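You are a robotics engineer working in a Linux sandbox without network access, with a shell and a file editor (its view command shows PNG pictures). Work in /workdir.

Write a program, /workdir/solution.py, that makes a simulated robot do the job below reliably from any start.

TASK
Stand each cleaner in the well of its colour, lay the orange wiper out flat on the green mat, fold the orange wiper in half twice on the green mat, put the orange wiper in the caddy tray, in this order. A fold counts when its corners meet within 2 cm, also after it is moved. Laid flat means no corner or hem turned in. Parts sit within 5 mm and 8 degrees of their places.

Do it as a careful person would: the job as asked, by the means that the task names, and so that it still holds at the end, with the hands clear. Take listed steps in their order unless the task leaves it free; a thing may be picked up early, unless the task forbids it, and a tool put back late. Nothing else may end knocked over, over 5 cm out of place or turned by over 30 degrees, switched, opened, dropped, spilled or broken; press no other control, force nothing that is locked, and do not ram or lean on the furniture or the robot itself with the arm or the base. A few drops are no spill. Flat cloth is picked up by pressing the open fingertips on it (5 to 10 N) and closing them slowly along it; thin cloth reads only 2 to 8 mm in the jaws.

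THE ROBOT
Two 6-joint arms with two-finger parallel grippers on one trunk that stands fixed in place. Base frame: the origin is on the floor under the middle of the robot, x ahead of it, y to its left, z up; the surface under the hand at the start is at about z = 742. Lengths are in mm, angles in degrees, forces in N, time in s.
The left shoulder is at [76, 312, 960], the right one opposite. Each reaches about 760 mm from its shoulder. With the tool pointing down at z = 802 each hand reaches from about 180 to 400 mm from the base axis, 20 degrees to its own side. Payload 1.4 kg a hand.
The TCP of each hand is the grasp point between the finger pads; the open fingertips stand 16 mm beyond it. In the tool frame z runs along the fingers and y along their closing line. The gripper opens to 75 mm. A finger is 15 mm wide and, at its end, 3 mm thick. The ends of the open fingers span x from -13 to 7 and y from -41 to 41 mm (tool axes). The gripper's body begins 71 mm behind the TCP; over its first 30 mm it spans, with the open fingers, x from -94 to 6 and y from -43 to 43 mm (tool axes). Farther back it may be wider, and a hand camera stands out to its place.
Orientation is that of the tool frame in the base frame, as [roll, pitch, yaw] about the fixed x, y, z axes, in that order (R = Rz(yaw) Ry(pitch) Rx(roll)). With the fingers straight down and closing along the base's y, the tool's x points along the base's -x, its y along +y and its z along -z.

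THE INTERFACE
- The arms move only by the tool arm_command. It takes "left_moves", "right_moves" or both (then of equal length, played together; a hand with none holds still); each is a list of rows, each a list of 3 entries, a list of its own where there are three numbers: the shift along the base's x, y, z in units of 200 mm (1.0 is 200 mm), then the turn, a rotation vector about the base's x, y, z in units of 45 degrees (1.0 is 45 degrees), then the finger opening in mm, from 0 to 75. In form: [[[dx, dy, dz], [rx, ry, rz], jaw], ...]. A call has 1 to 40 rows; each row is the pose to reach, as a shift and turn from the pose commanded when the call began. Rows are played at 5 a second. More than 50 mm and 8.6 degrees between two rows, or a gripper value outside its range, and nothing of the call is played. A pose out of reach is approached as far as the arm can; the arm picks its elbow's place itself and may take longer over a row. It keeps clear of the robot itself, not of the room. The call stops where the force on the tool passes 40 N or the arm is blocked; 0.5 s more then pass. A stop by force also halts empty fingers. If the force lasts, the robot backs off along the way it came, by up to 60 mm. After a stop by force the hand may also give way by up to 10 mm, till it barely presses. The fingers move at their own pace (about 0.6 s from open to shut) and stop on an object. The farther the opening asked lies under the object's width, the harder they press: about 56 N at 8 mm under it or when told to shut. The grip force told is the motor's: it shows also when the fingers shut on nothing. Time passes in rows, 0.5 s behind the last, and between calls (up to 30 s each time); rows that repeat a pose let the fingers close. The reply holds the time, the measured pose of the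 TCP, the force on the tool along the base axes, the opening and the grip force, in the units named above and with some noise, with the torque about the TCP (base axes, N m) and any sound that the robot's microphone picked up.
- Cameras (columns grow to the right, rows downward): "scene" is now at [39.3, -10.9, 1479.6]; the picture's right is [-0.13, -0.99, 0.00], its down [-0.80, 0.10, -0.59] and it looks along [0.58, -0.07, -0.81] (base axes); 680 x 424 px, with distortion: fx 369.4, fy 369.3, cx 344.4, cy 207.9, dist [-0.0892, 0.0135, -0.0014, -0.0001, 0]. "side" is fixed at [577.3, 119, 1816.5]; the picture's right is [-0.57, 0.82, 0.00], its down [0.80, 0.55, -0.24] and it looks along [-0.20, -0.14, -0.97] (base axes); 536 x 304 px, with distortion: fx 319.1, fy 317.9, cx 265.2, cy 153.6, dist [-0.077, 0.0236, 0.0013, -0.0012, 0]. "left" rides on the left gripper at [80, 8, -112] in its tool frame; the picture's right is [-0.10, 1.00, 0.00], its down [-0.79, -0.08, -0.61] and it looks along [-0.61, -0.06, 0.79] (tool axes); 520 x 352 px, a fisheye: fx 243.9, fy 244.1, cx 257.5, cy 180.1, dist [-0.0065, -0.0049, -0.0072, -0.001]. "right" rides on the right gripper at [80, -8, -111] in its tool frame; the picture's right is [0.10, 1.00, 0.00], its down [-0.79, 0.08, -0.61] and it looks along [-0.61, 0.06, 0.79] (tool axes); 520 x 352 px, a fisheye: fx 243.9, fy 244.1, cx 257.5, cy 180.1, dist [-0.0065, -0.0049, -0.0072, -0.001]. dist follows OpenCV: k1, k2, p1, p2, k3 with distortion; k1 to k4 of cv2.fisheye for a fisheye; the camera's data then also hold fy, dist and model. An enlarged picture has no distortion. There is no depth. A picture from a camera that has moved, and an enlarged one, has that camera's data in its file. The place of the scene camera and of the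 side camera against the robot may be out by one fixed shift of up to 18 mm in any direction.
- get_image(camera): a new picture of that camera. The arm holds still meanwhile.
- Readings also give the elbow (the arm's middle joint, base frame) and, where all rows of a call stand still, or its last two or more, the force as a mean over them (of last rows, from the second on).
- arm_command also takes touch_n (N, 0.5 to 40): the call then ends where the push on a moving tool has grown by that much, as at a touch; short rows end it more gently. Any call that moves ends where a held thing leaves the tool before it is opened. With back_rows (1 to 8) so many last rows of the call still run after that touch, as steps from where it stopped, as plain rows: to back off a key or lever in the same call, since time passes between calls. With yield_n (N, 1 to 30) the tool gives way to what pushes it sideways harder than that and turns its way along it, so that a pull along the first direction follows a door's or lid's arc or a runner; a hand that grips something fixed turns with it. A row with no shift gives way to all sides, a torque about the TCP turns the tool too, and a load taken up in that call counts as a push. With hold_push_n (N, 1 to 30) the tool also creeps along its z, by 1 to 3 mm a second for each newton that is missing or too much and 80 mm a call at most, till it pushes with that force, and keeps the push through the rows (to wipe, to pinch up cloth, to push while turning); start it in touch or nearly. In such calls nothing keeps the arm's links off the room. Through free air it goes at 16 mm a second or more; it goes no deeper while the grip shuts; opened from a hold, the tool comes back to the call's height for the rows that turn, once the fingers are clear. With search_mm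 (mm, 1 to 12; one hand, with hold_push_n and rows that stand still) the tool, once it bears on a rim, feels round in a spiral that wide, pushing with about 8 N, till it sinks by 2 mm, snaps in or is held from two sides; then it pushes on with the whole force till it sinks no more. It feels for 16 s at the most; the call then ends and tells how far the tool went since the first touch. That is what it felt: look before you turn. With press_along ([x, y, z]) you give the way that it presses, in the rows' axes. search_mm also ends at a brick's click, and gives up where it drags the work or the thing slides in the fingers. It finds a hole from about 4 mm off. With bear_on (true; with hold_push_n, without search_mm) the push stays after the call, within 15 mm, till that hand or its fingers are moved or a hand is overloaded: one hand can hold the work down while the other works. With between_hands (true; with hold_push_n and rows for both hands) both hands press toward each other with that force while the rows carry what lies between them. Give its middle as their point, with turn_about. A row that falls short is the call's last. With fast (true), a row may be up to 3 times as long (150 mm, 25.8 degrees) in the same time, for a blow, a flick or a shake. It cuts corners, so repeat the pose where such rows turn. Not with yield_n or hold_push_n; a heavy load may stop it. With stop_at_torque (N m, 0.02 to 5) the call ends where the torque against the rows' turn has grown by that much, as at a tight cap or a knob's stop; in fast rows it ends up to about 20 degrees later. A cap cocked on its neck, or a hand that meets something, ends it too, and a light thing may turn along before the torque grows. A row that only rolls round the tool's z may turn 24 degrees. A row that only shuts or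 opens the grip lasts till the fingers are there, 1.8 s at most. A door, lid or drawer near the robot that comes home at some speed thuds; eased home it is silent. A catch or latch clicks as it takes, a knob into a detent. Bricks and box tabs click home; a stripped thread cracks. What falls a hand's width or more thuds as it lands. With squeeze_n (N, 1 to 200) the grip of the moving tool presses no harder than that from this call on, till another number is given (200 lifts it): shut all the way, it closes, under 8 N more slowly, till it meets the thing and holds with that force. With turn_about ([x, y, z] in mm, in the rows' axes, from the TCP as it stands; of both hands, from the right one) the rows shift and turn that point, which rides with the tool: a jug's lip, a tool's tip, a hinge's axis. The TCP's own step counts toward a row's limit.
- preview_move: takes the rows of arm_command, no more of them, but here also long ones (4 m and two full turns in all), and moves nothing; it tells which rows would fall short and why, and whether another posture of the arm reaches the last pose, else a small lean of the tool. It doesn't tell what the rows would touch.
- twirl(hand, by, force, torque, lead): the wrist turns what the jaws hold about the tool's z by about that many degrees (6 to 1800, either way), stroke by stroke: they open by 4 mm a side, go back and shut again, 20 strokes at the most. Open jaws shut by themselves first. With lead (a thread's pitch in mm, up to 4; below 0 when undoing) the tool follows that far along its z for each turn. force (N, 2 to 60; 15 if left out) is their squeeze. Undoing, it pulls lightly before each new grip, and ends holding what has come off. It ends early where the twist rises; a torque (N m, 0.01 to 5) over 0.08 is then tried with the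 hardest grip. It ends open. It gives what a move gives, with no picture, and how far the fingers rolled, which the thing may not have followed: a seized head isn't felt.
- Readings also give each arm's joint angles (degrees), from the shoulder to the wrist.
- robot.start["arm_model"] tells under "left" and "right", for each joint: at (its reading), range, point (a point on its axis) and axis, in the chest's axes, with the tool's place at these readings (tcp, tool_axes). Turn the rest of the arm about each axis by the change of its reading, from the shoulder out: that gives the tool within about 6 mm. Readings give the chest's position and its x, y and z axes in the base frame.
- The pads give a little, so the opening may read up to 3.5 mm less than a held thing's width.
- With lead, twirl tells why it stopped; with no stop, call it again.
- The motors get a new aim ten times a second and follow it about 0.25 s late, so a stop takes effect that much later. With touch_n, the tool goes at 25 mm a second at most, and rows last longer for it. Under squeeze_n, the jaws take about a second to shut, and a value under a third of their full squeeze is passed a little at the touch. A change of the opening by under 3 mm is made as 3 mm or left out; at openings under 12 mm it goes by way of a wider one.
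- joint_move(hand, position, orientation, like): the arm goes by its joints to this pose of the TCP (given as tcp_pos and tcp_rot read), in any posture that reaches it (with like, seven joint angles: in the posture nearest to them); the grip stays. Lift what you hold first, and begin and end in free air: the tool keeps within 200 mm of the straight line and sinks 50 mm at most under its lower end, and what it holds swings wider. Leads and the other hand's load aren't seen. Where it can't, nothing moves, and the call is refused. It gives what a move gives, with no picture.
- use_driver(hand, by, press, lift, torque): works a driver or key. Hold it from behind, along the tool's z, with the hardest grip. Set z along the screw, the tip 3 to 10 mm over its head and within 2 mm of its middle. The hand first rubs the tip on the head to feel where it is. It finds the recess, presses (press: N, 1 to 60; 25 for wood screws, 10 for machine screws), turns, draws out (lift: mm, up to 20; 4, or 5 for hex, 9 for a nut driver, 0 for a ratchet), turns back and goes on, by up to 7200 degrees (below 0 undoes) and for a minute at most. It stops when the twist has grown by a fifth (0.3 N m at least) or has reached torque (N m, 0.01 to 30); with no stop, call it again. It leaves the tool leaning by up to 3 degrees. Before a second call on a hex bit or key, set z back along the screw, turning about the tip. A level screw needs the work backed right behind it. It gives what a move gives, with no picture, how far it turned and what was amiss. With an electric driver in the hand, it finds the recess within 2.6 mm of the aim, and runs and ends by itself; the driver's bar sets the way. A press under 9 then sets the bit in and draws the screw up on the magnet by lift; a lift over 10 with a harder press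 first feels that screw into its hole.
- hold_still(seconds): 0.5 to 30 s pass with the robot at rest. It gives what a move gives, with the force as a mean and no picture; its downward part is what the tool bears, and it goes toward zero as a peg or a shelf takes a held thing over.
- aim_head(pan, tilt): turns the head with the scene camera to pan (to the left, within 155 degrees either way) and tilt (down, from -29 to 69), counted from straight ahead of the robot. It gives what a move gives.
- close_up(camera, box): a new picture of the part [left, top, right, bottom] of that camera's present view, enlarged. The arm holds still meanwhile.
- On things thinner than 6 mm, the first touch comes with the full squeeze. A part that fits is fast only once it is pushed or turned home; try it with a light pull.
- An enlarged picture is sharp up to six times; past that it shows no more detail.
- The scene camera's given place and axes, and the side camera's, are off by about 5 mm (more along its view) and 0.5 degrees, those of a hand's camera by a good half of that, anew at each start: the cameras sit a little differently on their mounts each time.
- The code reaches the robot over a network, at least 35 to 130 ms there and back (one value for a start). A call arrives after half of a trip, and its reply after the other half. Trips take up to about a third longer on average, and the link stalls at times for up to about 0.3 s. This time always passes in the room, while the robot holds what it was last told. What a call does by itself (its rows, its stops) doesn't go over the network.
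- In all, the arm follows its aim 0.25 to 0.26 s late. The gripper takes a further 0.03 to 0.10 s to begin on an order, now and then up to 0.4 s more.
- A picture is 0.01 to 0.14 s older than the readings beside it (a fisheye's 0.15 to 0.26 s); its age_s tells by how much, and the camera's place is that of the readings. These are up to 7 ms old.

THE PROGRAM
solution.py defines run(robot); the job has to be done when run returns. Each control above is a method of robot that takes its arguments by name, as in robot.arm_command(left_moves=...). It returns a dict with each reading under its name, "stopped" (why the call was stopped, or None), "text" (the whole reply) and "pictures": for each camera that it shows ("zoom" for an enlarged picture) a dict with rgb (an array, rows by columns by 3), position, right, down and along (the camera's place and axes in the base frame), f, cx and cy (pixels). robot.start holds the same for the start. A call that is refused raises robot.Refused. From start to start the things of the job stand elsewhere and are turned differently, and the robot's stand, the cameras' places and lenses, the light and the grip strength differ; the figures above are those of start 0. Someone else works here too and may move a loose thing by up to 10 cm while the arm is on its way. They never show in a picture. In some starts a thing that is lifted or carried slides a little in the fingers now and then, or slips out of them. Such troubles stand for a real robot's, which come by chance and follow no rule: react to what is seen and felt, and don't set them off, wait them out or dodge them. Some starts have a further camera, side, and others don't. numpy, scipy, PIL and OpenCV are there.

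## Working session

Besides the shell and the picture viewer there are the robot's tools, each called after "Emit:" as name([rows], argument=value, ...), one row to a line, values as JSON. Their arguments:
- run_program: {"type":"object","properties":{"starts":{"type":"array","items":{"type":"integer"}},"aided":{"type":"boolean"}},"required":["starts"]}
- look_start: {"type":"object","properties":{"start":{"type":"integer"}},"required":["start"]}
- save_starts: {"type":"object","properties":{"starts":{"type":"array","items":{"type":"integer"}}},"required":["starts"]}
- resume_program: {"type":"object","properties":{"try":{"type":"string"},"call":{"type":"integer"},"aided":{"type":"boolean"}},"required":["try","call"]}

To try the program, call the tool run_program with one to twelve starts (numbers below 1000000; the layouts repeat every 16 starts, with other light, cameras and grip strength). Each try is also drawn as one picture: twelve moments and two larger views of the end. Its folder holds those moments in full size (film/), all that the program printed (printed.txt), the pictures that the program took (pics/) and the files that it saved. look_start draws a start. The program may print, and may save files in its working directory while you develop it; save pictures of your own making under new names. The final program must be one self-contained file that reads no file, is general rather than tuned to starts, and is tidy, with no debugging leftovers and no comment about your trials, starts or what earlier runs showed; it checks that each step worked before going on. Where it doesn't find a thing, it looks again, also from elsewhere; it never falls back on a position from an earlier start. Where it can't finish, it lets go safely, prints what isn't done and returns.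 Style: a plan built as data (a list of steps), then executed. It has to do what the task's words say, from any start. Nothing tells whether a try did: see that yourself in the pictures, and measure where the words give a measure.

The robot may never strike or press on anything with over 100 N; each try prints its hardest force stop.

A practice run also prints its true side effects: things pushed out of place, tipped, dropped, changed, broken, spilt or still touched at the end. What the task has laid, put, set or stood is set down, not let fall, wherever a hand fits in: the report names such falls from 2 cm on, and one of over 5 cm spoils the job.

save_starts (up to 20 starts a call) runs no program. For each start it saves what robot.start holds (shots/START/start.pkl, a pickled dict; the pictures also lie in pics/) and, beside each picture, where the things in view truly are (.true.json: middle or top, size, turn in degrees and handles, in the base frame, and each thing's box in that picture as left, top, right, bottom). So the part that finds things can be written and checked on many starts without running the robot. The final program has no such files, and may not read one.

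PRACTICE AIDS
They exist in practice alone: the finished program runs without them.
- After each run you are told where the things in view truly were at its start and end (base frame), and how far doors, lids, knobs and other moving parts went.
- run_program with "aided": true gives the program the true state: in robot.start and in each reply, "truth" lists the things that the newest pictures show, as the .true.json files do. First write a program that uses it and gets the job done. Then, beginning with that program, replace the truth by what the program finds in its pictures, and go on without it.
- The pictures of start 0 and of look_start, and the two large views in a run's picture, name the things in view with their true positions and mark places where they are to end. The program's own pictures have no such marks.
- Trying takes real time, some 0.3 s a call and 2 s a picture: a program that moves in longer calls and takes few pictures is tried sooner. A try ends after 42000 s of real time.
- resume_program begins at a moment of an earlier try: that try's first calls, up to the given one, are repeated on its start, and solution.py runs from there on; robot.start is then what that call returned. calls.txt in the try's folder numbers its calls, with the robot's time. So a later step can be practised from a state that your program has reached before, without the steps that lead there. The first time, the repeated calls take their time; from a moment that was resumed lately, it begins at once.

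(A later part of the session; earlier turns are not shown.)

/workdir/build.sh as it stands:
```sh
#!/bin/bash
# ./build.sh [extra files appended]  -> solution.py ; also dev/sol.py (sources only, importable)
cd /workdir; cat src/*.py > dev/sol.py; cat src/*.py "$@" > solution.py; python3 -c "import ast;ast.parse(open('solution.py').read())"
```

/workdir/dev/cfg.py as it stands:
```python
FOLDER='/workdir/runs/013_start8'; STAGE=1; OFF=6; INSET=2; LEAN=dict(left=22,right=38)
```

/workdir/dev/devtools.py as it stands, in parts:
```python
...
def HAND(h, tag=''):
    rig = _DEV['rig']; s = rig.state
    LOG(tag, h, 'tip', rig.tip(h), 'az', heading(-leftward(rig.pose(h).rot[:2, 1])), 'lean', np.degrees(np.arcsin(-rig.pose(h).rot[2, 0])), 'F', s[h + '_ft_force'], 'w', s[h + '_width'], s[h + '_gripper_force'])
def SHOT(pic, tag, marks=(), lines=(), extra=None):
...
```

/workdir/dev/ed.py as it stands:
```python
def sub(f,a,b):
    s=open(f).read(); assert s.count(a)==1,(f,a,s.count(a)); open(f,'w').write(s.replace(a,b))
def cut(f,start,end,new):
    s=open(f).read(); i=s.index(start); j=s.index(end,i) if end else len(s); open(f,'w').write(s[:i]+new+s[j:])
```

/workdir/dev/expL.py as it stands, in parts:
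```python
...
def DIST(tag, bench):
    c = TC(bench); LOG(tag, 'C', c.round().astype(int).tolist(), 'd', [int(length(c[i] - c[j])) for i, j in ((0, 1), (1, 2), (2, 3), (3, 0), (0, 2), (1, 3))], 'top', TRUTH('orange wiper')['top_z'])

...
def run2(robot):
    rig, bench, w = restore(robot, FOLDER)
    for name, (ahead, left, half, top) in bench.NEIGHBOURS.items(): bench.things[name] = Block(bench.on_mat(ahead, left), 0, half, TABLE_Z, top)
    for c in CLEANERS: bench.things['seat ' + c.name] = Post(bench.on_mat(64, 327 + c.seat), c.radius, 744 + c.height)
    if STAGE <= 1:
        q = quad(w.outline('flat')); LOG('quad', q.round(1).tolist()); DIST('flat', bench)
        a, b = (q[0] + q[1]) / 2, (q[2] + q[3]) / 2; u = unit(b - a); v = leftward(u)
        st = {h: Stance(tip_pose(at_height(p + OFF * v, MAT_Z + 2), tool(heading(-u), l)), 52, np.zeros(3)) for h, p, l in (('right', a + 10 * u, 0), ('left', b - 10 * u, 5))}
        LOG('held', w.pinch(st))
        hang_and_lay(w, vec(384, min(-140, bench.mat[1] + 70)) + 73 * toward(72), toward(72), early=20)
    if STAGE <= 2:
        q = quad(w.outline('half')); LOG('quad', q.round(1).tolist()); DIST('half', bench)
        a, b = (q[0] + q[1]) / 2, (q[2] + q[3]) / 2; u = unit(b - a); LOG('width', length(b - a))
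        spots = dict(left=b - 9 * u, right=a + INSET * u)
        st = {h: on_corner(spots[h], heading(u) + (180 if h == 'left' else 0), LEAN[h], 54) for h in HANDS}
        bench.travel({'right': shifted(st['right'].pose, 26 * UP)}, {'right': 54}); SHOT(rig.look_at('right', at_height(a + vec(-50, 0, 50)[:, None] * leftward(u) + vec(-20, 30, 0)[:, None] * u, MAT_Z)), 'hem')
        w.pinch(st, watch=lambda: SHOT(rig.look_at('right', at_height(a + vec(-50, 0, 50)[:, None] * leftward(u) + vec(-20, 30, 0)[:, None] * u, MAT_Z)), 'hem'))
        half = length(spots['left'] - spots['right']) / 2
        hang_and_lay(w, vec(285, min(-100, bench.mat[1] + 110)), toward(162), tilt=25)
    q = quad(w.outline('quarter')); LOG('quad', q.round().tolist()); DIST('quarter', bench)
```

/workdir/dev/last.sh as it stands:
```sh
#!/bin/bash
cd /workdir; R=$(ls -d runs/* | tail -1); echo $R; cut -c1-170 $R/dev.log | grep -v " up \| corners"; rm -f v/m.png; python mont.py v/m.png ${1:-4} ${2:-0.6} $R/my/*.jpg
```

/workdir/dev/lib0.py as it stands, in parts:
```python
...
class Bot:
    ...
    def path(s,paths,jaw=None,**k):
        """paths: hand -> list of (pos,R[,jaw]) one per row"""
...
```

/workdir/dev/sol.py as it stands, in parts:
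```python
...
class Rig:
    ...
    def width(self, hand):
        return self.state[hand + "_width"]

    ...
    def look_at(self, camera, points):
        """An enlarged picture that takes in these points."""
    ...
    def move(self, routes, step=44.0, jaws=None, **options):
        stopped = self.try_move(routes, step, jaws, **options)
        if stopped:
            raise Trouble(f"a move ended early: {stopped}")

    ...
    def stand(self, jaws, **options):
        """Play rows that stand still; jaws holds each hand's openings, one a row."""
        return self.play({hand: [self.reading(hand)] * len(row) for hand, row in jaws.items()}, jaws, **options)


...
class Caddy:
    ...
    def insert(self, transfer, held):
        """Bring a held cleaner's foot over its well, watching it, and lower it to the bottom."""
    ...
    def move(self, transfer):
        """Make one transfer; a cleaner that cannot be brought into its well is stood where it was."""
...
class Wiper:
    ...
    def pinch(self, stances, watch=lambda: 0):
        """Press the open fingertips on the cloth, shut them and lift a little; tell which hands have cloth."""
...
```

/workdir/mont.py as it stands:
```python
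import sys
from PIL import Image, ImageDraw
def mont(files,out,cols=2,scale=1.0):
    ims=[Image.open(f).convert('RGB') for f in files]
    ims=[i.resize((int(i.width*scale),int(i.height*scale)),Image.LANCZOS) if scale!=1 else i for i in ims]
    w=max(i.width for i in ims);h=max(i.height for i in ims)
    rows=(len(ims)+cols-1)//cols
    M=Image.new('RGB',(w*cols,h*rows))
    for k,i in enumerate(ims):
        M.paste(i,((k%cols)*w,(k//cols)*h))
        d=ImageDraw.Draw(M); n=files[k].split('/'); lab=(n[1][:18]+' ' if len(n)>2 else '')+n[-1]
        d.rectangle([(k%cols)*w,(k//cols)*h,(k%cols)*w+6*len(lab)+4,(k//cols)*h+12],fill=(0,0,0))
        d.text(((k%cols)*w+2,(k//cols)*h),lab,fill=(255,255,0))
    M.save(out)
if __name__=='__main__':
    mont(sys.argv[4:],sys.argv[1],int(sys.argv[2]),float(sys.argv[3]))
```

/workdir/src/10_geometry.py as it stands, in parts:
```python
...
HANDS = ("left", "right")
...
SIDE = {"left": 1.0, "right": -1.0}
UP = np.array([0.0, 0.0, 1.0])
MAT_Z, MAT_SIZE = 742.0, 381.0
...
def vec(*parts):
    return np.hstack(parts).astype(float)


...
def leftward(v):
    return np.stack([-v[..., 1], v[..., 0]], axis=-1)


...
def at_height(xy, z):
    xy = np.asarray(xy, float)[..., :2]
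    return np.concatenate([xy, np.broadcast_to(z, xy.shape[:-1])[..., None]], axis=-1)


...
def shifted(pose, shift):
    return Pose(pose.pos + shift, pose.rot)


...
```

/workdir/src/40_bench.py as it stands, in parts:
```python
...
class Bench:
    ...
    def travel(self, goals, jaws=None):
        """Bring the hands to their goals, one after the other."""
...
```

View /workdir/v/m.png

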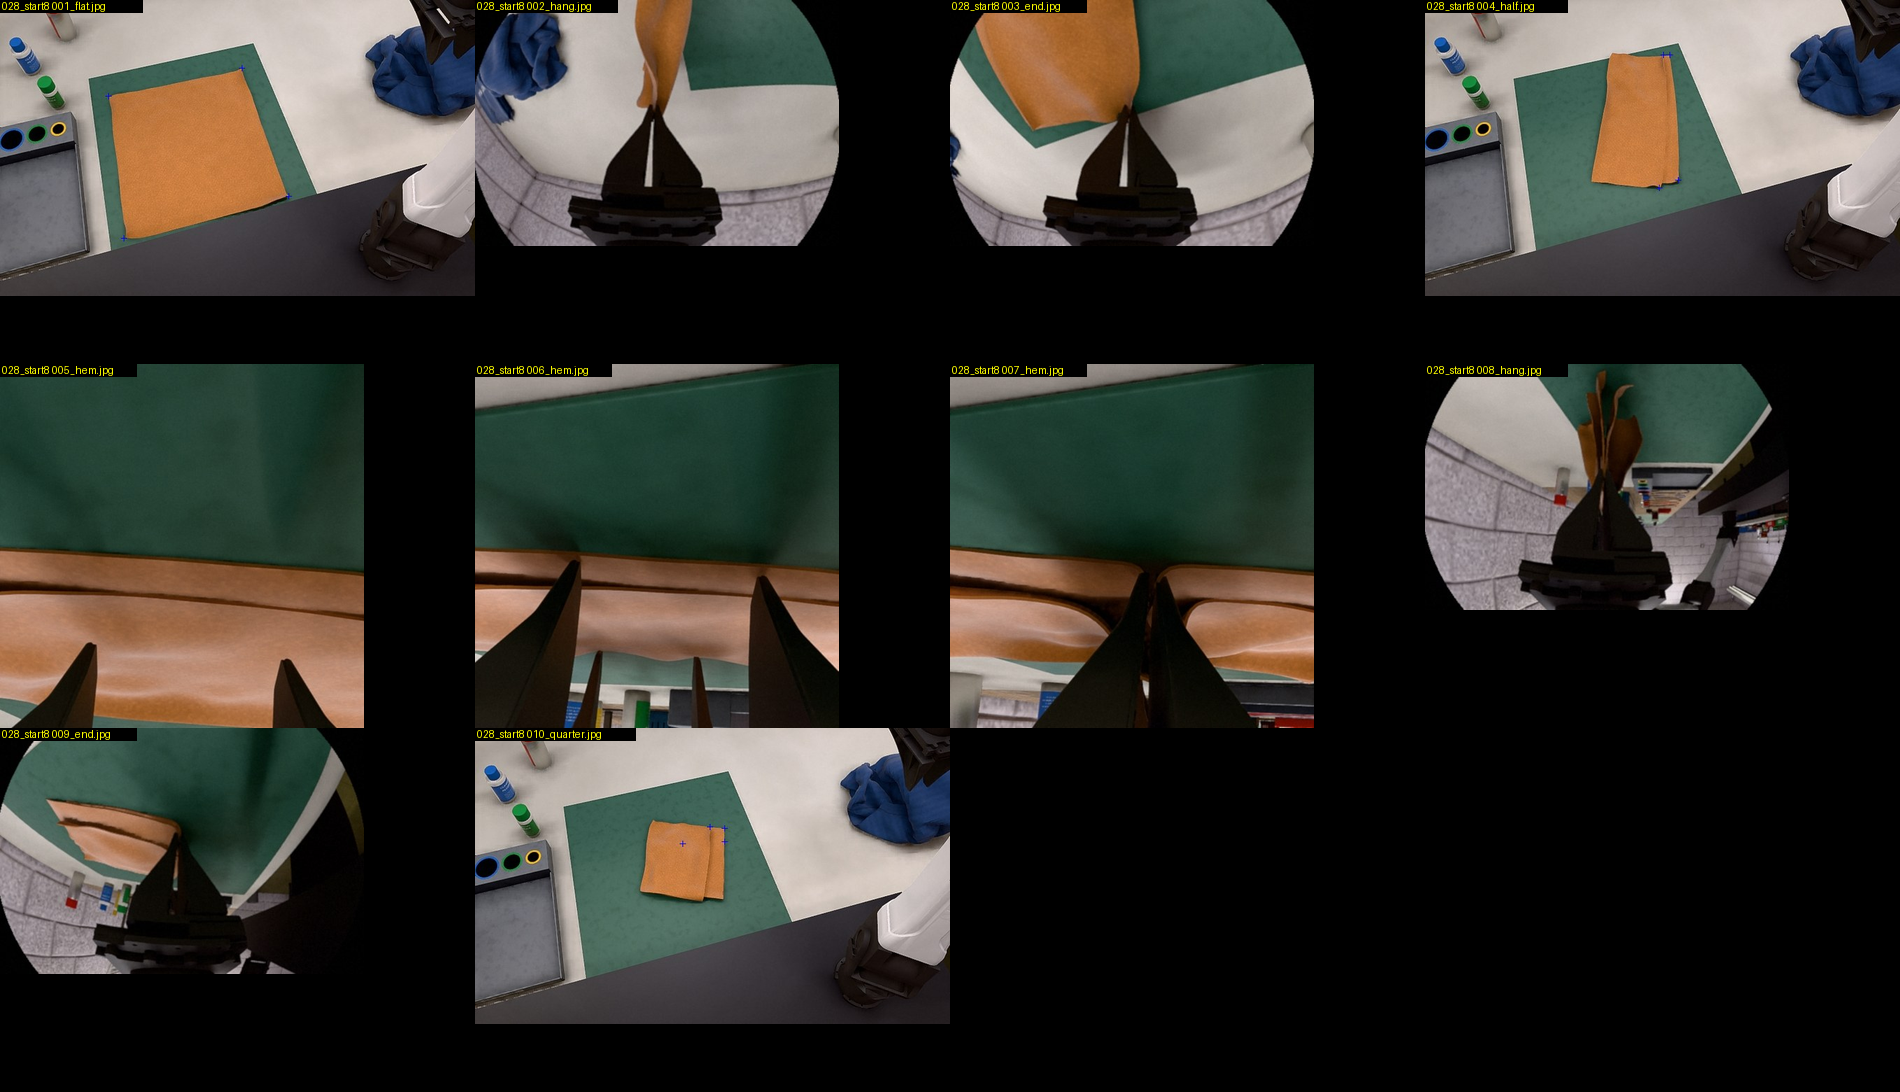

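```bash
cd /workdir
cat dev/crop.py; R=runs/028_start8/my; python dev/crop.py $R/004_half.jpg:200,50,400,290 $R/002_hang.jpg:180,0,380,200 $R/003_end.jpg:20,0,340,240 $R/008_hang.jpg:170,0,350,180,0.7 $R/009_end.jpg:50,40,300,220 $R/010_quarter.jpg:200,80,400,260
```

```text
"""crop.py file:x0,y0,x1,y1[,gamma] ...  -> v/m.png, all scaled to height 360"""
import sys,glob; sys.path.insert(0,'/workdir/dev')
from strip import *
out=[]
for a in sys.argv[1:]:
    f,b=a.split(':'); b=[float(v) for v in b.split(',')]; x0,y0,x1,y1=map(int,b[:4]); g=b[4] if len(b)>4 else 1
    im=loadshot(glob.glob(f)[0])[0].rgb[y0:y1,x0:x1]
    out.append(np.uint8(255*(cv2.resize(im,(int(360*im.shape[1]/im.shape[0]),360),interpolation=cv2.INTER_CUBIC)/255.)**g))
Image.fromarray(np.hstack(out)).save('/workdir/v/m.png')Traceback (most recent call last):
  File "/workdir/dev/crop.py", line 7, in <module>
    im=loadshot(glob.glob(f)[0])[0].rgb[y0:y1,x0:x1]
       ~~~~~~~~^^^^^^^^^^^^^^^^^
  File "/workdir/dev/strip.py", line 6, in loadshot
    d=pickle.load(open(f,'rb')); p=Picture.__new__(Picture); p.__dict__.update(d['pic']); p.rgb=cv2.imdecode(d['png'],1); return p,d
_pickle.UnpicklingError: invalid load key, '\xff'.
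```

View /workdir/v/m.png

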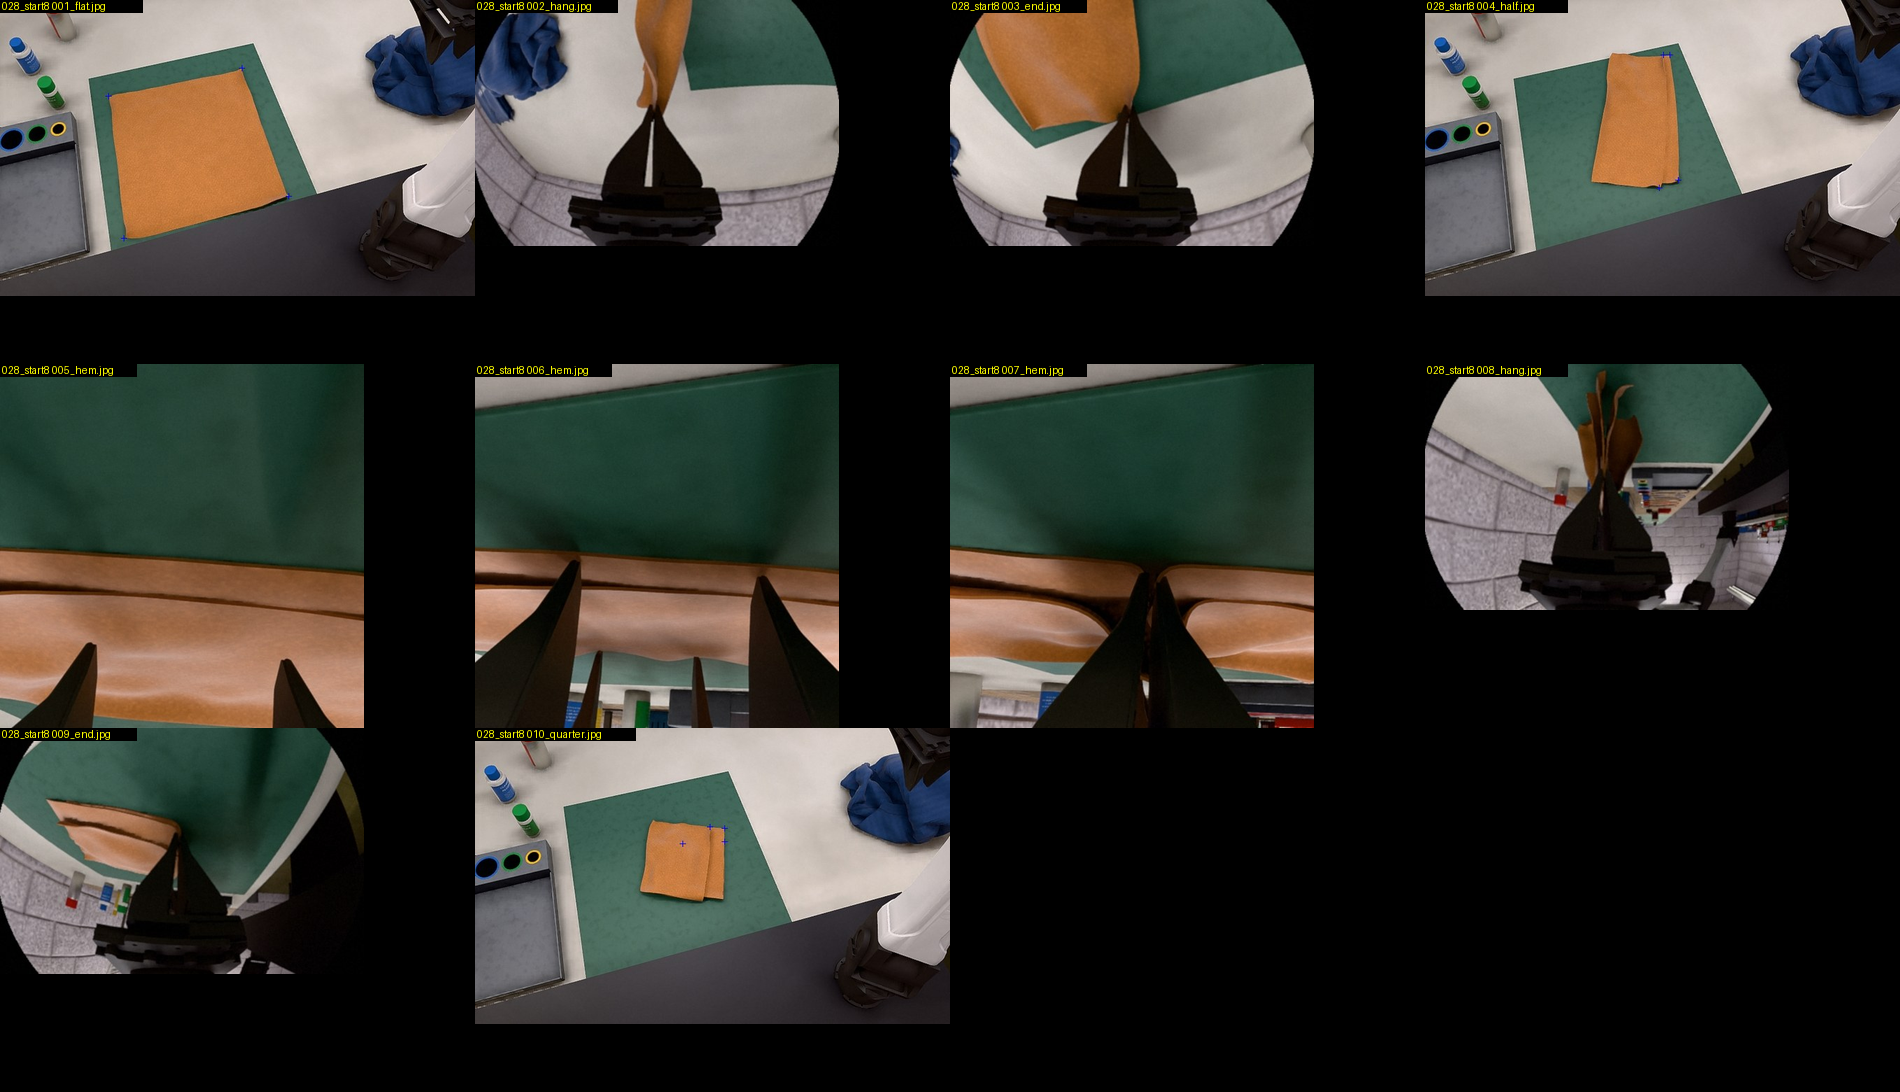

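```bash
cd /workdir && R=runs/028_start8/my; python dev/crop.py $R/004_half.pkl:200,50,400,290 $R/002_hang.pkl:200,0,340,200 $R/003_end.pkl:20,0,320,240 $R/008_hang.pkl:190,0,330,180,0.7 $R/009_end.pkl:50,40,300,220 $R/010_quarter.pkl:220,90,380,240
```

```text
(no output)
```

View /workdir/v/m.png

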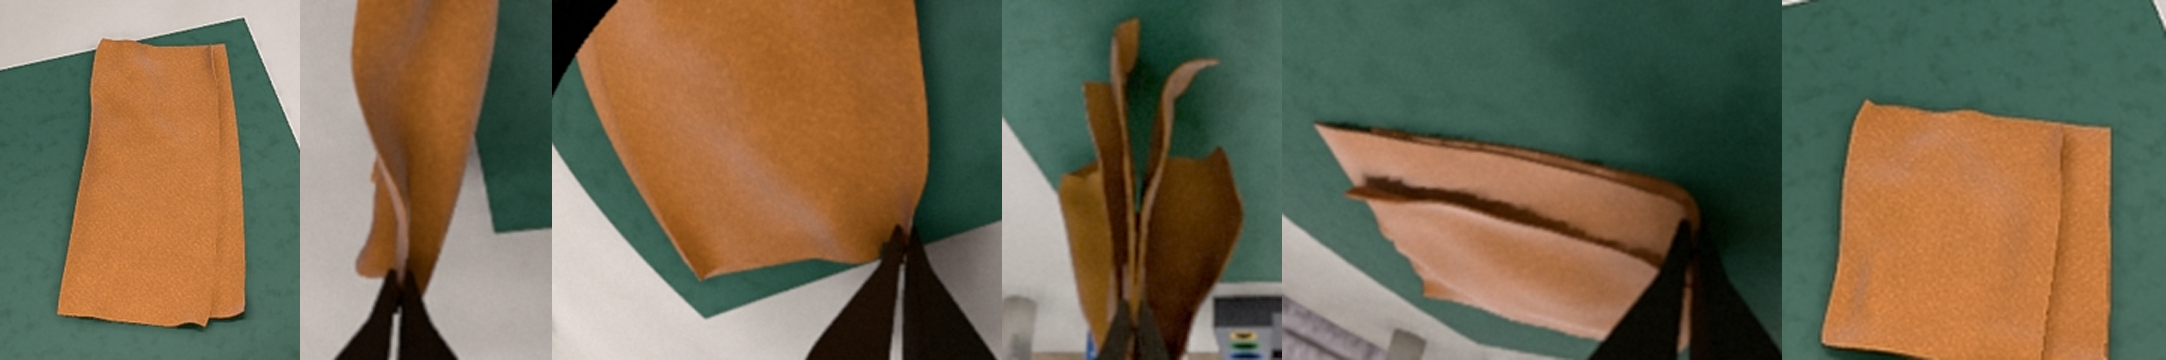

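```bash
cd /workdir
cat > /tmp/e.py <<'EOF'
import sys; sys.path.insert(0,'dev')
from ed import *
e='dev/expL.py'
cut(e,"        bench.travel({'right': shifted(st","        half = length","""        def see(tag): HAND('right', tag); SHOT(rig.look_at('right', at_height(a + vec(-70, 0, 70)[:, None] * leftward(u) + vec(-20, 30, 0)[:, None] * u, MAT_Z + vec(0, 30, 0))), tag); DIST(tag, bench)
        def up(hands, z, inward=0): rig.move({h: shifted(st[h].pose, z * UP - vec(inward * SIDE[h] * u, 0)) for h in hands}, step=12)
        def repinch(h, inward):
            up([h], 12); rig.stand({h: [20, 40, 54]}); see('open'); up([h], 10, inward)
            rig.stand({h: [54] * 7}, hold_push_n=6, press_along=[0, 0, -1]); see('down')
            for _ in range(3):
                if not rig.stand({h: rig.width(h) * vec(np.linspace(1, 0, 8), 0, 0)}, hold_push_n=6, press_along=[0, 0, -1]): break
            see('shut'); up([h], 30, inward); see('up')
        if V == 1:
            w.pinch(st, watch=lambda: see('first')); see('up30'); up(HANDS, 55); see('up55'); up(HANDS, 25); repinch('right', 6)
        if V == 2:
            w.pinch({'left': st['left']}); up(['left'], 70)
            w.pinch({'right': st['right']}, watch=lambda: see('first')); see('up30')
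""")
EOF
python /tmp/e.py; echo "FOLDER='/workdir/runs/013_start8'; STAGE=1; OFF=-2; INSET=7; LEAN=dict(left=22,right=38); V=1" > dev/cfg.py; ./build.sh dev/devtools.py dev/setup.py dev/expL.py dev/cfg.py && cd /tmp/dry && python k.py | head -5
```

```text
(360, -95)
   flat 5 room/clear/gap [ 7. 99. 99. 99.]
   half 35 room/clear/gap [ 9. 10. 65. 14.]
   quarter 77 room/clear/gap [ 9. 15. 25. 63.]
cpu 5.999056100845337
```

Emit:
resume_program(try="026_start8", call=137, aided=true)

```text
start 8: the program ran to its end; ended at 386 s after 59 calls; force stops 0; side effects: none; picture: runs/029_start8/film.png
truly, at the start (base frame, mm): contact cleaner can middle [688.0, 130.0, 802.0], turned 134.0 degrees; alcohol bottle middle [607.0, 212.0, 790.0], turned -26.0 degrees; swab tube middle [502.0, 162.0, 785.0], turned -116.0 degrees; grease pen middle [617.0, 310.0, 795.0], turned -88.0 degrees; orange wiper middle [334.0, -63.0, 764.0], its own corners [[382.0, 26.0, 750.0], [389.0, -71.0, 743.0], [308.0, -124.0, 743.0], [319.0, 15.0, 789.0]], 21% lying open; green mat top [360.0, -95.0, 742.0], turned 90.0 degrees; caddy tray top [294.0, 230.0, 744.0], turned 90.0 degrees; cleaning caddy middle [325.0, 230.0, 759.0], turned -90.0 degrees; black plug middle [422.0, 407.0, 746.0], turned -90.0 degrees; black lead middle [294.0, 431.0, 743.0]; black plug middle [422.0, 455.0, 746.0], turned -90.0 degrees; blue plug middle [422.0, 509.0, 746.0], turned -90.0 degrees; blue lead middle [294.0, 533.0, 743.0]; blue plug middle [422.0, 557.0, 746.0], turned -90.0 degrees; brown plug middle [422.0, 611.0, 746.0], turned -90.0 degrees; brown lead middle [294.0, 635.0, 743.0]
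truly, at the end (base frame, mm): contact cleaner can middle [688.0, 130.0, 802.0], turned 134.0 degrees; alcohol bottle middle [607.0, 212.0, 790.0], turned -26.0 degrees; swab tube middle [502.0, 162.0, 785.0], turned -116.0 degrees; grease pen middle [617.0, 310.0, 795.0], turned -88.0 degrees; orange wiper middle [340.0, -123.0, 751.0], its own corners [[412.0, -213.0, 743.0], [377.0, -207.0, 743.0], [318.0, -211.0, 745.0], [382.0, -205.0, 759.0]], 31% lying open; green mat top [360.0, -95.0, 742.0], turned 90.0 degrees; caddy tray top [294.0, 230.0, 744.0], turned 90.0 degrees; blue lead middle [294.0, 533.0, 743.0]; black lead middle [294.0, 431.0, 743.0]; blue work t-shirt middle [374.0, -616.0, 786.0], its own corners (two of the hem, then the upper outer ends) [[472.0, -659.0, 742.0], [440.0, -640.0, 741.0], [471.0, -576.0, 770.0], [470.0, -590.0, 744.0]], the middle of its top edge [315.0, -595.0, 819.0], 12% lying open; blue plug middle [422.0, 509.0, 746.0], turned -90.0 degrees; black plug middle [422.0, 455.0, 746.0], turned -90.0 degrees; blue plug middle [422.0, 557.0, 746.0], turned -90.0 degrees; black plug middle [422.0, 407.0, 746.0], turned -90.0 degrees; brown lead middle [294.0, 635.0, 743.0]; brown plug middle [422.0, 611.0, 746.0], turned -90.0 degrees
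```

```bash
cd /workdir && dev/last.sh 5 0.6
```

```text
runs/029_start8
[1 t285] quad [[188.2, -218.3], [475.8, -223.0], [482.3, 64.1], [189.7, 73.8]]
[1 t285] flat C [[478, -224, 752], [485, 67, 743], [196, 77, 746], [190, -219, 756]] d [291, 289, 296, 288, 412, 411] top 756.0
[5 t296] down [ 334.1 -210.7  744. ] right tip [ 333.7 -210.4  745.9] az -90.6 lean -0.4 F [-1.6, -2.6, 12.1] w 52.1 0.0
[5 t296] down [337.9  58.9 744. ] left tip [337.6  58.1 743.9] az -90.8 lean 4.8 F [0.5, 0.0, 9.4] w 51.7 0.1
[6 t298]   stop: stopped in row 3 (left hand): the held thing left the tool; the commanded pose is now the measured one
[7 t302]   stop: stopped in row 7 (right hand): the held thing left the tool; the commanded pose is now the measured one
[8 t305] shut right tip [ 340.4 -206.7  746.2] az -91.2 lean -1.4 F [0.1, -0.9, 8.5] w 2.3 56.2
[8 t305] shut left tip [338.3  60.6 744. ] az -90.5 lean 4.3 F [-2.0, 0.8, 6.7] w 2.3 55.7
[9 t306] held ['right', 'left']
[9 t306] swivel 71.3
[10 t309] lifted left tip [336.7  60.3 905.6] az -90.7 lean 4.2 F [0.4, -0.5, -1.8] w 2.3 55.7
[10 t309] lifted right tip [ 340.1 -206.6  905.6] az -91.0 lean -1.4 F [-1.6, -1.1, -1.7] w 2.3 56.3
[12 t312] hang C [[489, -275, 763], [208, -209, 769], [200, -233, 773], [480, -307, 767]] d [288, 25, 289, 33, 292, 289] top 911.0
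[14 t316] end C [[497, -248, 746], [222, -148, 751], [220, -144, 753], [498, -243, 759]] d [292, 4, 295, 13, 295, 292] top 764.0
[14 t316] end left tip [279.5 -28.4 753.1] az -18.9 lean 3.8 F [1.4, -2.1, -1.7] w 2.3 56.3
[14 t316] end right tip [ 531.1 -117.3  753. ] az -30.9 lean 5.8 F [8.3, 2.1, 0.8] w 2.3 56.3
[19 t326] quad [[219.7, -150.2], [493.6, -248.9], [544.9, -114.9], [270.2, -15.2]]
[19 t326] half C [[497, -248, 746], [222, -148, 751], [220, -144, 753], [498, -243, 758]] d [292, 4, 295, 13, 295, 291] top 758.0
[19 t326] width 143.8
[26 t339] down [402.6 -78.  748.1] left tip [401.5 -78.3 744.1] az -110.9 lean 22.4 F [-1.5, 2.4, 6.5] w 54.0 0.8
[26 t339] down [ 360.4 -189.7  749.3] right tip [ 360.4 -188.4  750.6] az 69.1 lean 38.4 F [-0.6, -2.4, 4.0] w 54.0 0.1
[26 t339] first right tip [ 360.4 -188.4  750.6] az 69.1 lean 38.4 F [-0.6, -2.4, 4.0] w 54.0 0.1
[27 t339] first C [[497, -248, 746], [222, -148, 751], [220, -144, 753], [497, -244, 758]] d [292, 4, 294, 12, 295, 291] top 758.0
[28 t343] shut left tip [402.1 -83.3 744.1] az -110.9 lean 23.7 F [-3.5, 4.1, 7.2] w 2.3 51.2
[28 t343] shut right tip [ 364.2 -184.4  750.1] az 69.5 lean 39.4 F [-1.5, -1.9, 9.4] w 8.7 48.8
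[28 t343] first right tip [ 364.2 -184.4  750.1] az 69.5 lean 39.4 F [-1.5, -1.9, 9.4] w 8.7 48.8
[29 t343] first C [[499, -244, 746], [226, -139, 755], [246, -151, 746], [478, -237, 758]] d [292, 25, 247, 25, 269, 270] top 775.0
[30 t345] up30 right tip [ 361.5 -186.7  776.3] az 69.6 lean 38.7 F [0.5, 2.0, -1.6] w 8.7 47.7
[31 t345] up30 C [[498, -244, 744], [229, -139, 759], [248, -151, 746], [475, -238, 758]] d [289, 25, 243, 27, 266, 265] top 787.0
[32 t347] up55 right tip [ 362.2 -187.9  805.7] az 69.4 lean 38.9 F [1.0, 2.6, -3.3] w 8.7 47.5
[33 t347] up55 C [[491, -236, 743], [242, -138, 759], [265, -152, 746], [466, -231, 757]] d [268, 29, 216, 29, 241, 242] top 821.0
[36 t351] open right tip [ 355.9 -195.   757.8] az 68.7 lean 35.9 F [-1.2, 0.8, 0.1] w 54.3 0.1
[37 t351] open C [[489, -235, 743], [246, -137, 760], [267, -150, 746], [461, -231, 756]] d [262, 28, 210, 31, 237, 234] top 795.0
[39 t354] down right tip [ 363.1 -186.1  748. ] az 68.7 lean 37.9 F [0.3, -4.8, 6.3] w 54.0 0.0
[40 t354] down C [[489, -235, 743], [246, -137, 760], [267, -151, 745], [460, -232, 755]] d [262, 29, 209, 31, 237, 234] top 795.0
[41 t356]   stop: stopped in row 3 (right hand): the held thing left the tool; the commanded pose is now the measured one
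[42 t363] shut right tip [ 362.7 -184.2  748.7] az 68.9 lean 38.1 F [-0.4, 0.4, 0.2] w 3.8 8.3
[43 t363] shut C [[489, -235, 743], [251, -145, 759], [284, -174, 745], [462, -230, 757]] d [254, 46, 186, 30, 213, 227] top 795.0
[45 t365] swivel 3.6
[46 t367] lifted left tip [405.9 -74.7 906.5] az -110.6 lean 35.5 F [4.4, -1.7, 1.0] w 2.3 51.1
[46 t367] lifted right tip [ 361.2 -184.6  904.7] az 69.3 lean 37.7 F [-0.3, -0.1, -1.0] w 3.8 8.3
[48 t369] hang C [[431, -207, 744], [403, -205, 786], [408, -225, 824], [452, -217, 777]] d [50, 43, 64, 40, 85, 51] top 938.0
[50 t373] end C [[407, -203, 743], [372, -197, 743], [313, -201, 745], [376, -195, 758]] d [35, 59, 64, 35, 94, 15] top 798.0
[50 t373] end left tip [306.1 -45.2 755. ] az -101.5 lean 33.3 F [1.8, -1.9, -1.5] w 2.3 51.4
[50 t373] end right tip [ 270.2 -156.   756.7] az 73.9 lean 34.9 F [1.6, -0.4, -1.1] w 3.8 8.3
[56 t386] quad [[215.0, -163.0], [408.0, -201.0], [443.0, -72.0], [291.0, -26.0]]
[56 t386] quarter C [[407, -203, 743], [372, -197, 743], [313, -201, 745], [377, -195, 759]] d [35, 59, 65, 34, 94, 16] top 769.0
```

View /workdir/v/m.png

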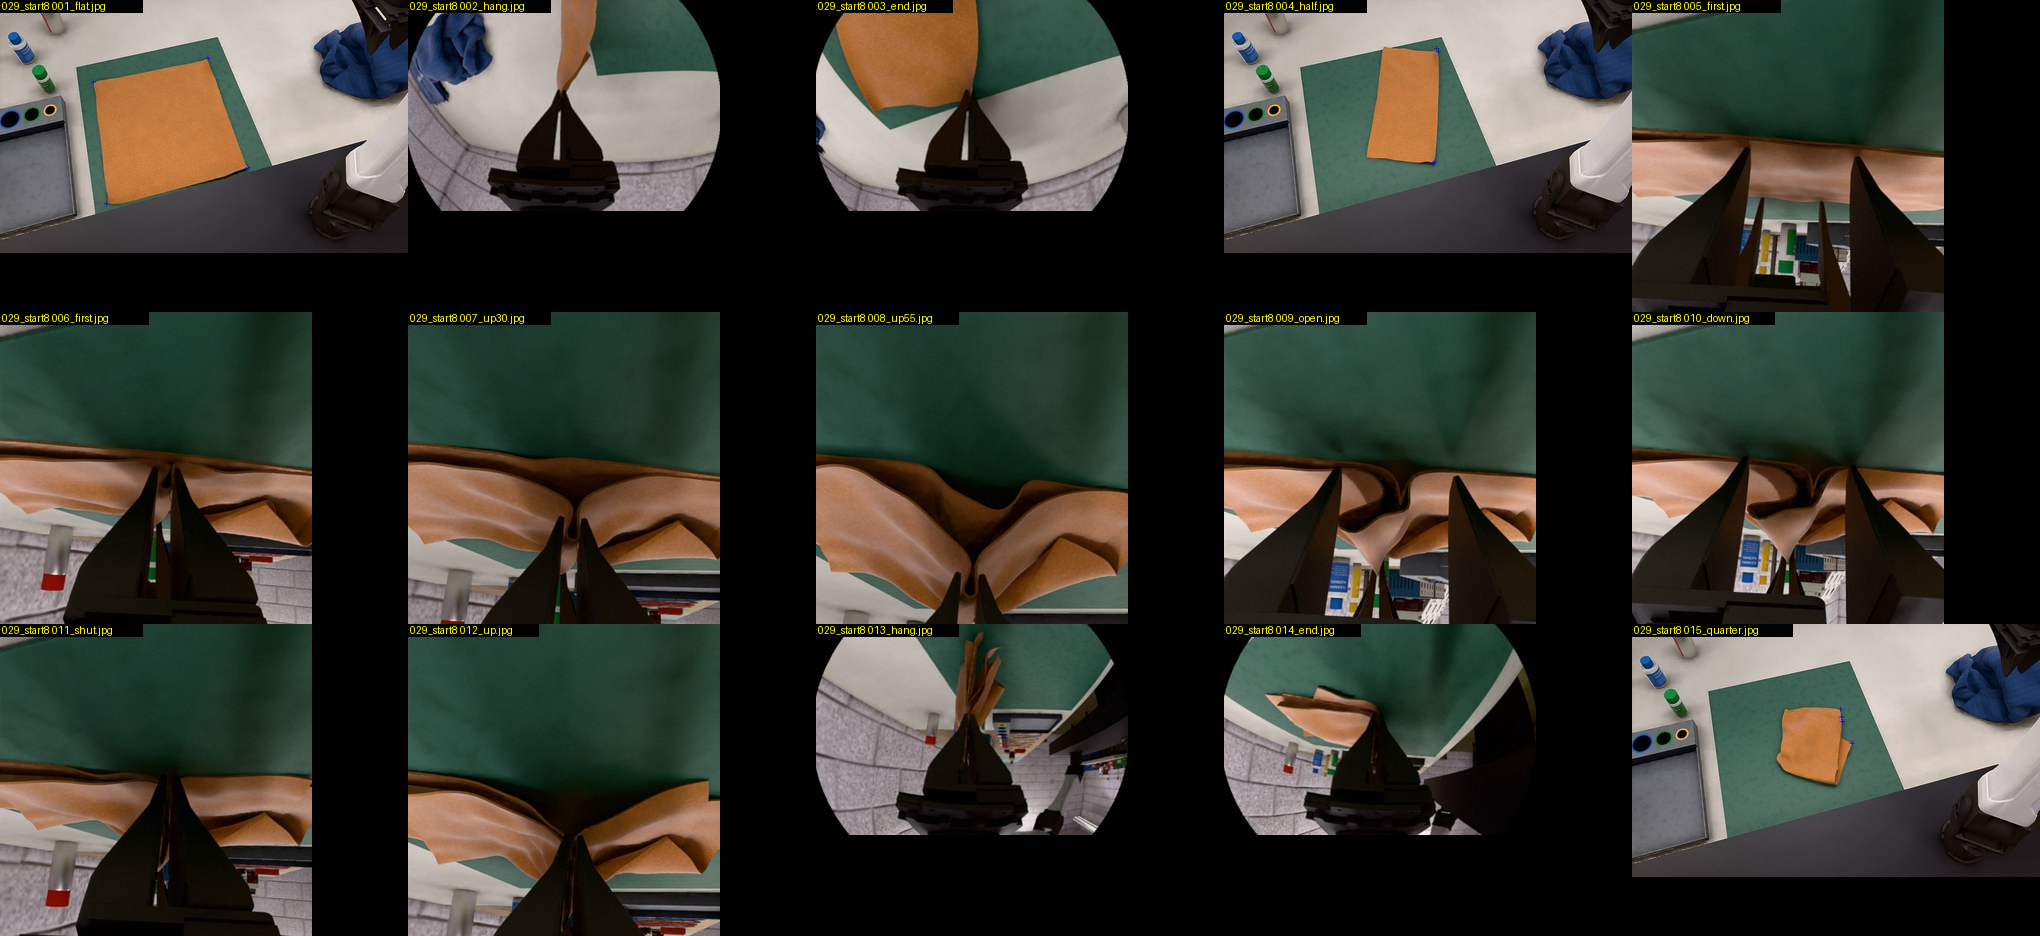

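```bash
cd /workdir
sed -n 157,161p runs/029_start8/calls.txt
cat > /tmp/e.py <<'EOF'
import sys; sys.path.insert(0,'dev')
from ed import *
e='dev/expL.py'
cut(e,"        if V == 2:","        half = length","""        if V == 2:
            bench.travel({'right': shifted(st['right'].pose, vec(-35 * u, 20))}, {'right': 60})
            w.pinch({'left': st['left']}); see('l30')
            for z in (55, 80, 105):
                up(['left'], z); see(f'l{z}'); SHOT(rig.look_at('scene', at_height(q, 780)), f'l{z}')
            for z in (60, 25):
                up(['left'], z); see(f'back{z}'); SHOT(rig.look_at('scene', at_height(q, 780)), f'l{z}')
            return
""")
EOF
python /tmp/e.py; echo "FOLDER='/workdir/runs/013_start8'; STAGE=2; OFF=-2; INSET=7; LEAN=dict(left=22,right=38); V=2" > dev/cfg.py; ./build.sh dev/devtools.py dev/setup.py dev/expL.py dev/cfg.py
```

```text
157 322.5 s arm_command
158 326.0 s arm_command
159 326.1 s close_up
160 329.6 s arm_command
161 331.1 s arm_command
```

Emit:
resume_program(try="029_start8", call=159, aided=true)

```text
start 8: the program ran to its end; ended at 352 s after 27 calls; force stops 0; side effects: wiper is still touched; picture: runs/030_start8/film.png
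truly, at the start (base frame, mm): contact cleaner can middle [688.0, 130.0, 802.0], turned 134.0 degrees; alcohol bottle middle [607.0, 212.0, 790.0], turned -26.0 degrees; swab tube middle [502.0, 162.0, 785.0], turned -116.0 degrees; grease pen middle [617.0, 310.0, 795.0], turned -88.0 degrees; orange wiper middle [334.0, -63.0, 764.0], its own corners [[382.0, 26.0, 750.0], [389.0, -71.0, 743.0], [308.0, -124.0, 743.0], [319.0, 15.0, 789.0]], 21% lying open; green mat top [360.0, -95.0, 742.0], turned 90.0 degrees; caddy tray top [294.0, 230.0, 744.0], turned 90.0 degrees; cleaning caddy middle [325.0, 230.0, 759.0], turned -90.0 degrees; black plug middle [422.0, 407.0, 746.0], turned -90.0 degrees; black lead middle [294.0, 431.0, 743.0]; black plug middle [422.0, 455.0, 746.0], turned -90.0 degrees; blue plug middle [422.0, 509.0, 746.0], turned -90.0 degrees; blue lead middle [294.0, 533.0, 743.0]; blue plug middle [422.0, 557.0, 746.0], turned -90.0 degrees; brown plug middle [422.0, 611.0, 746.0], turned -90.0 degrees; brown lead middle [294.0, 635.0, 743.0]
truly, at the end (base frame, mm): contact cleaner can middle [688.0, 130.0, 802.0], turned 134.0 degrees; alcohol bottle middle [607.0, 212.0, 790.0], turned -26.0 degrees; swab tube middle [502.0, 162.0, 785.0], turned -116.0 degrees; grease pen middle [617.0, 310.0, 795.0], turned -88.0 degrees; orange wiper middle [399.0, -114.0, 757.0], its own corners [[482.0, -208.0, 745.0], [290.0, -125.0, 760.0], [302.0, -139.0, 747.0], [459.0, -190.0, 757.0]], 28% lying open; green mat top [360.0, -95.0, 742.0], turned 90.0 degrees; caddy tray top [294.0, 230.0, 744.0], turned 90.0 degrees; cleaning caddy middle [325.0, 230.0, 759.0], turned -90.0 degrees; blue work t-shirt middle [374.0, -616.0, 786.0], its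 own corners (two of the hem, then the upper outer ends) [[472.0, -659.0, 742.0], [440.0, -640.0, 741.0], [471.0, -576.0, 770.0], [470.0, -590.0, 744.0]], the middle of its top edge [315.0, -595.0, 819.0], 12% lying open
```

```bash
cd /workdir && dev/last.sh 6 0.55 | grep -v "right tip"
```

```text
runs/030_start8
[1 t326] quad [[219.8, -150.2], [493.9, -249.0], [544.7, -115.2], [270.4, -15.0]]
[1 t326] half C [[497, -248, 746], [222, -148, 751], [220, -144, 753], [498, -243, 758]] d [292, 4, 295, 13, 295, 291] top 758.0
[1 t326] width 143.7
[6 t338] down [402.7 -78.  748.1] left tip [401.9 -77.9 744.7] az -110.6 lean 22.2 F [0.3, 0.4, 7.2] w 54.0 0.5
[7 t342] shut left tip [401.3 -81.4 744.4] az -110.6 lean 23.2 F [-5.3, 5.9, 5.7] w 2.3 55.9
[9 t343] l30 C [[497, -241, 744], [233, -132, 757], [241, -130, 749], [481, -224, 757]] d [285, 11, 257, 26, 279, 264] top 783.0
[11 t345] l55 C [[492, -232, 745], [248, -125, 757], [257, -123, 749], [476, -213, 758]] d [266, 12, 236, 28, 259, 244] top 814.0
[14 t346] l80 C [[485, -215, 745], [264, -120, 759], [273, -121, 749], [466, -197, 757]] d [240, 13, 207, 28, 231, 216] top 840.0
[17 t348] l105 C [[477, -198, 746], [285, -116, 760], [298, -124, 746], [454, -182, 755]] d [209, 20, 166, 29, 193, 181] top 866.0
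[20 t350] back60 C [[477, -198, 746], [285, -116, 760], [298, -128, 748], [454, -180, 757]] d [209, 21, 164, 31, 192, 180] top 824.0
[23 t351] back25 C [[477, -198, 745], [285, -115, 760], [297, -129, 747], [454, -180, 757]] d [209, 22, 165, 31, 192, 181] top 800.0
```

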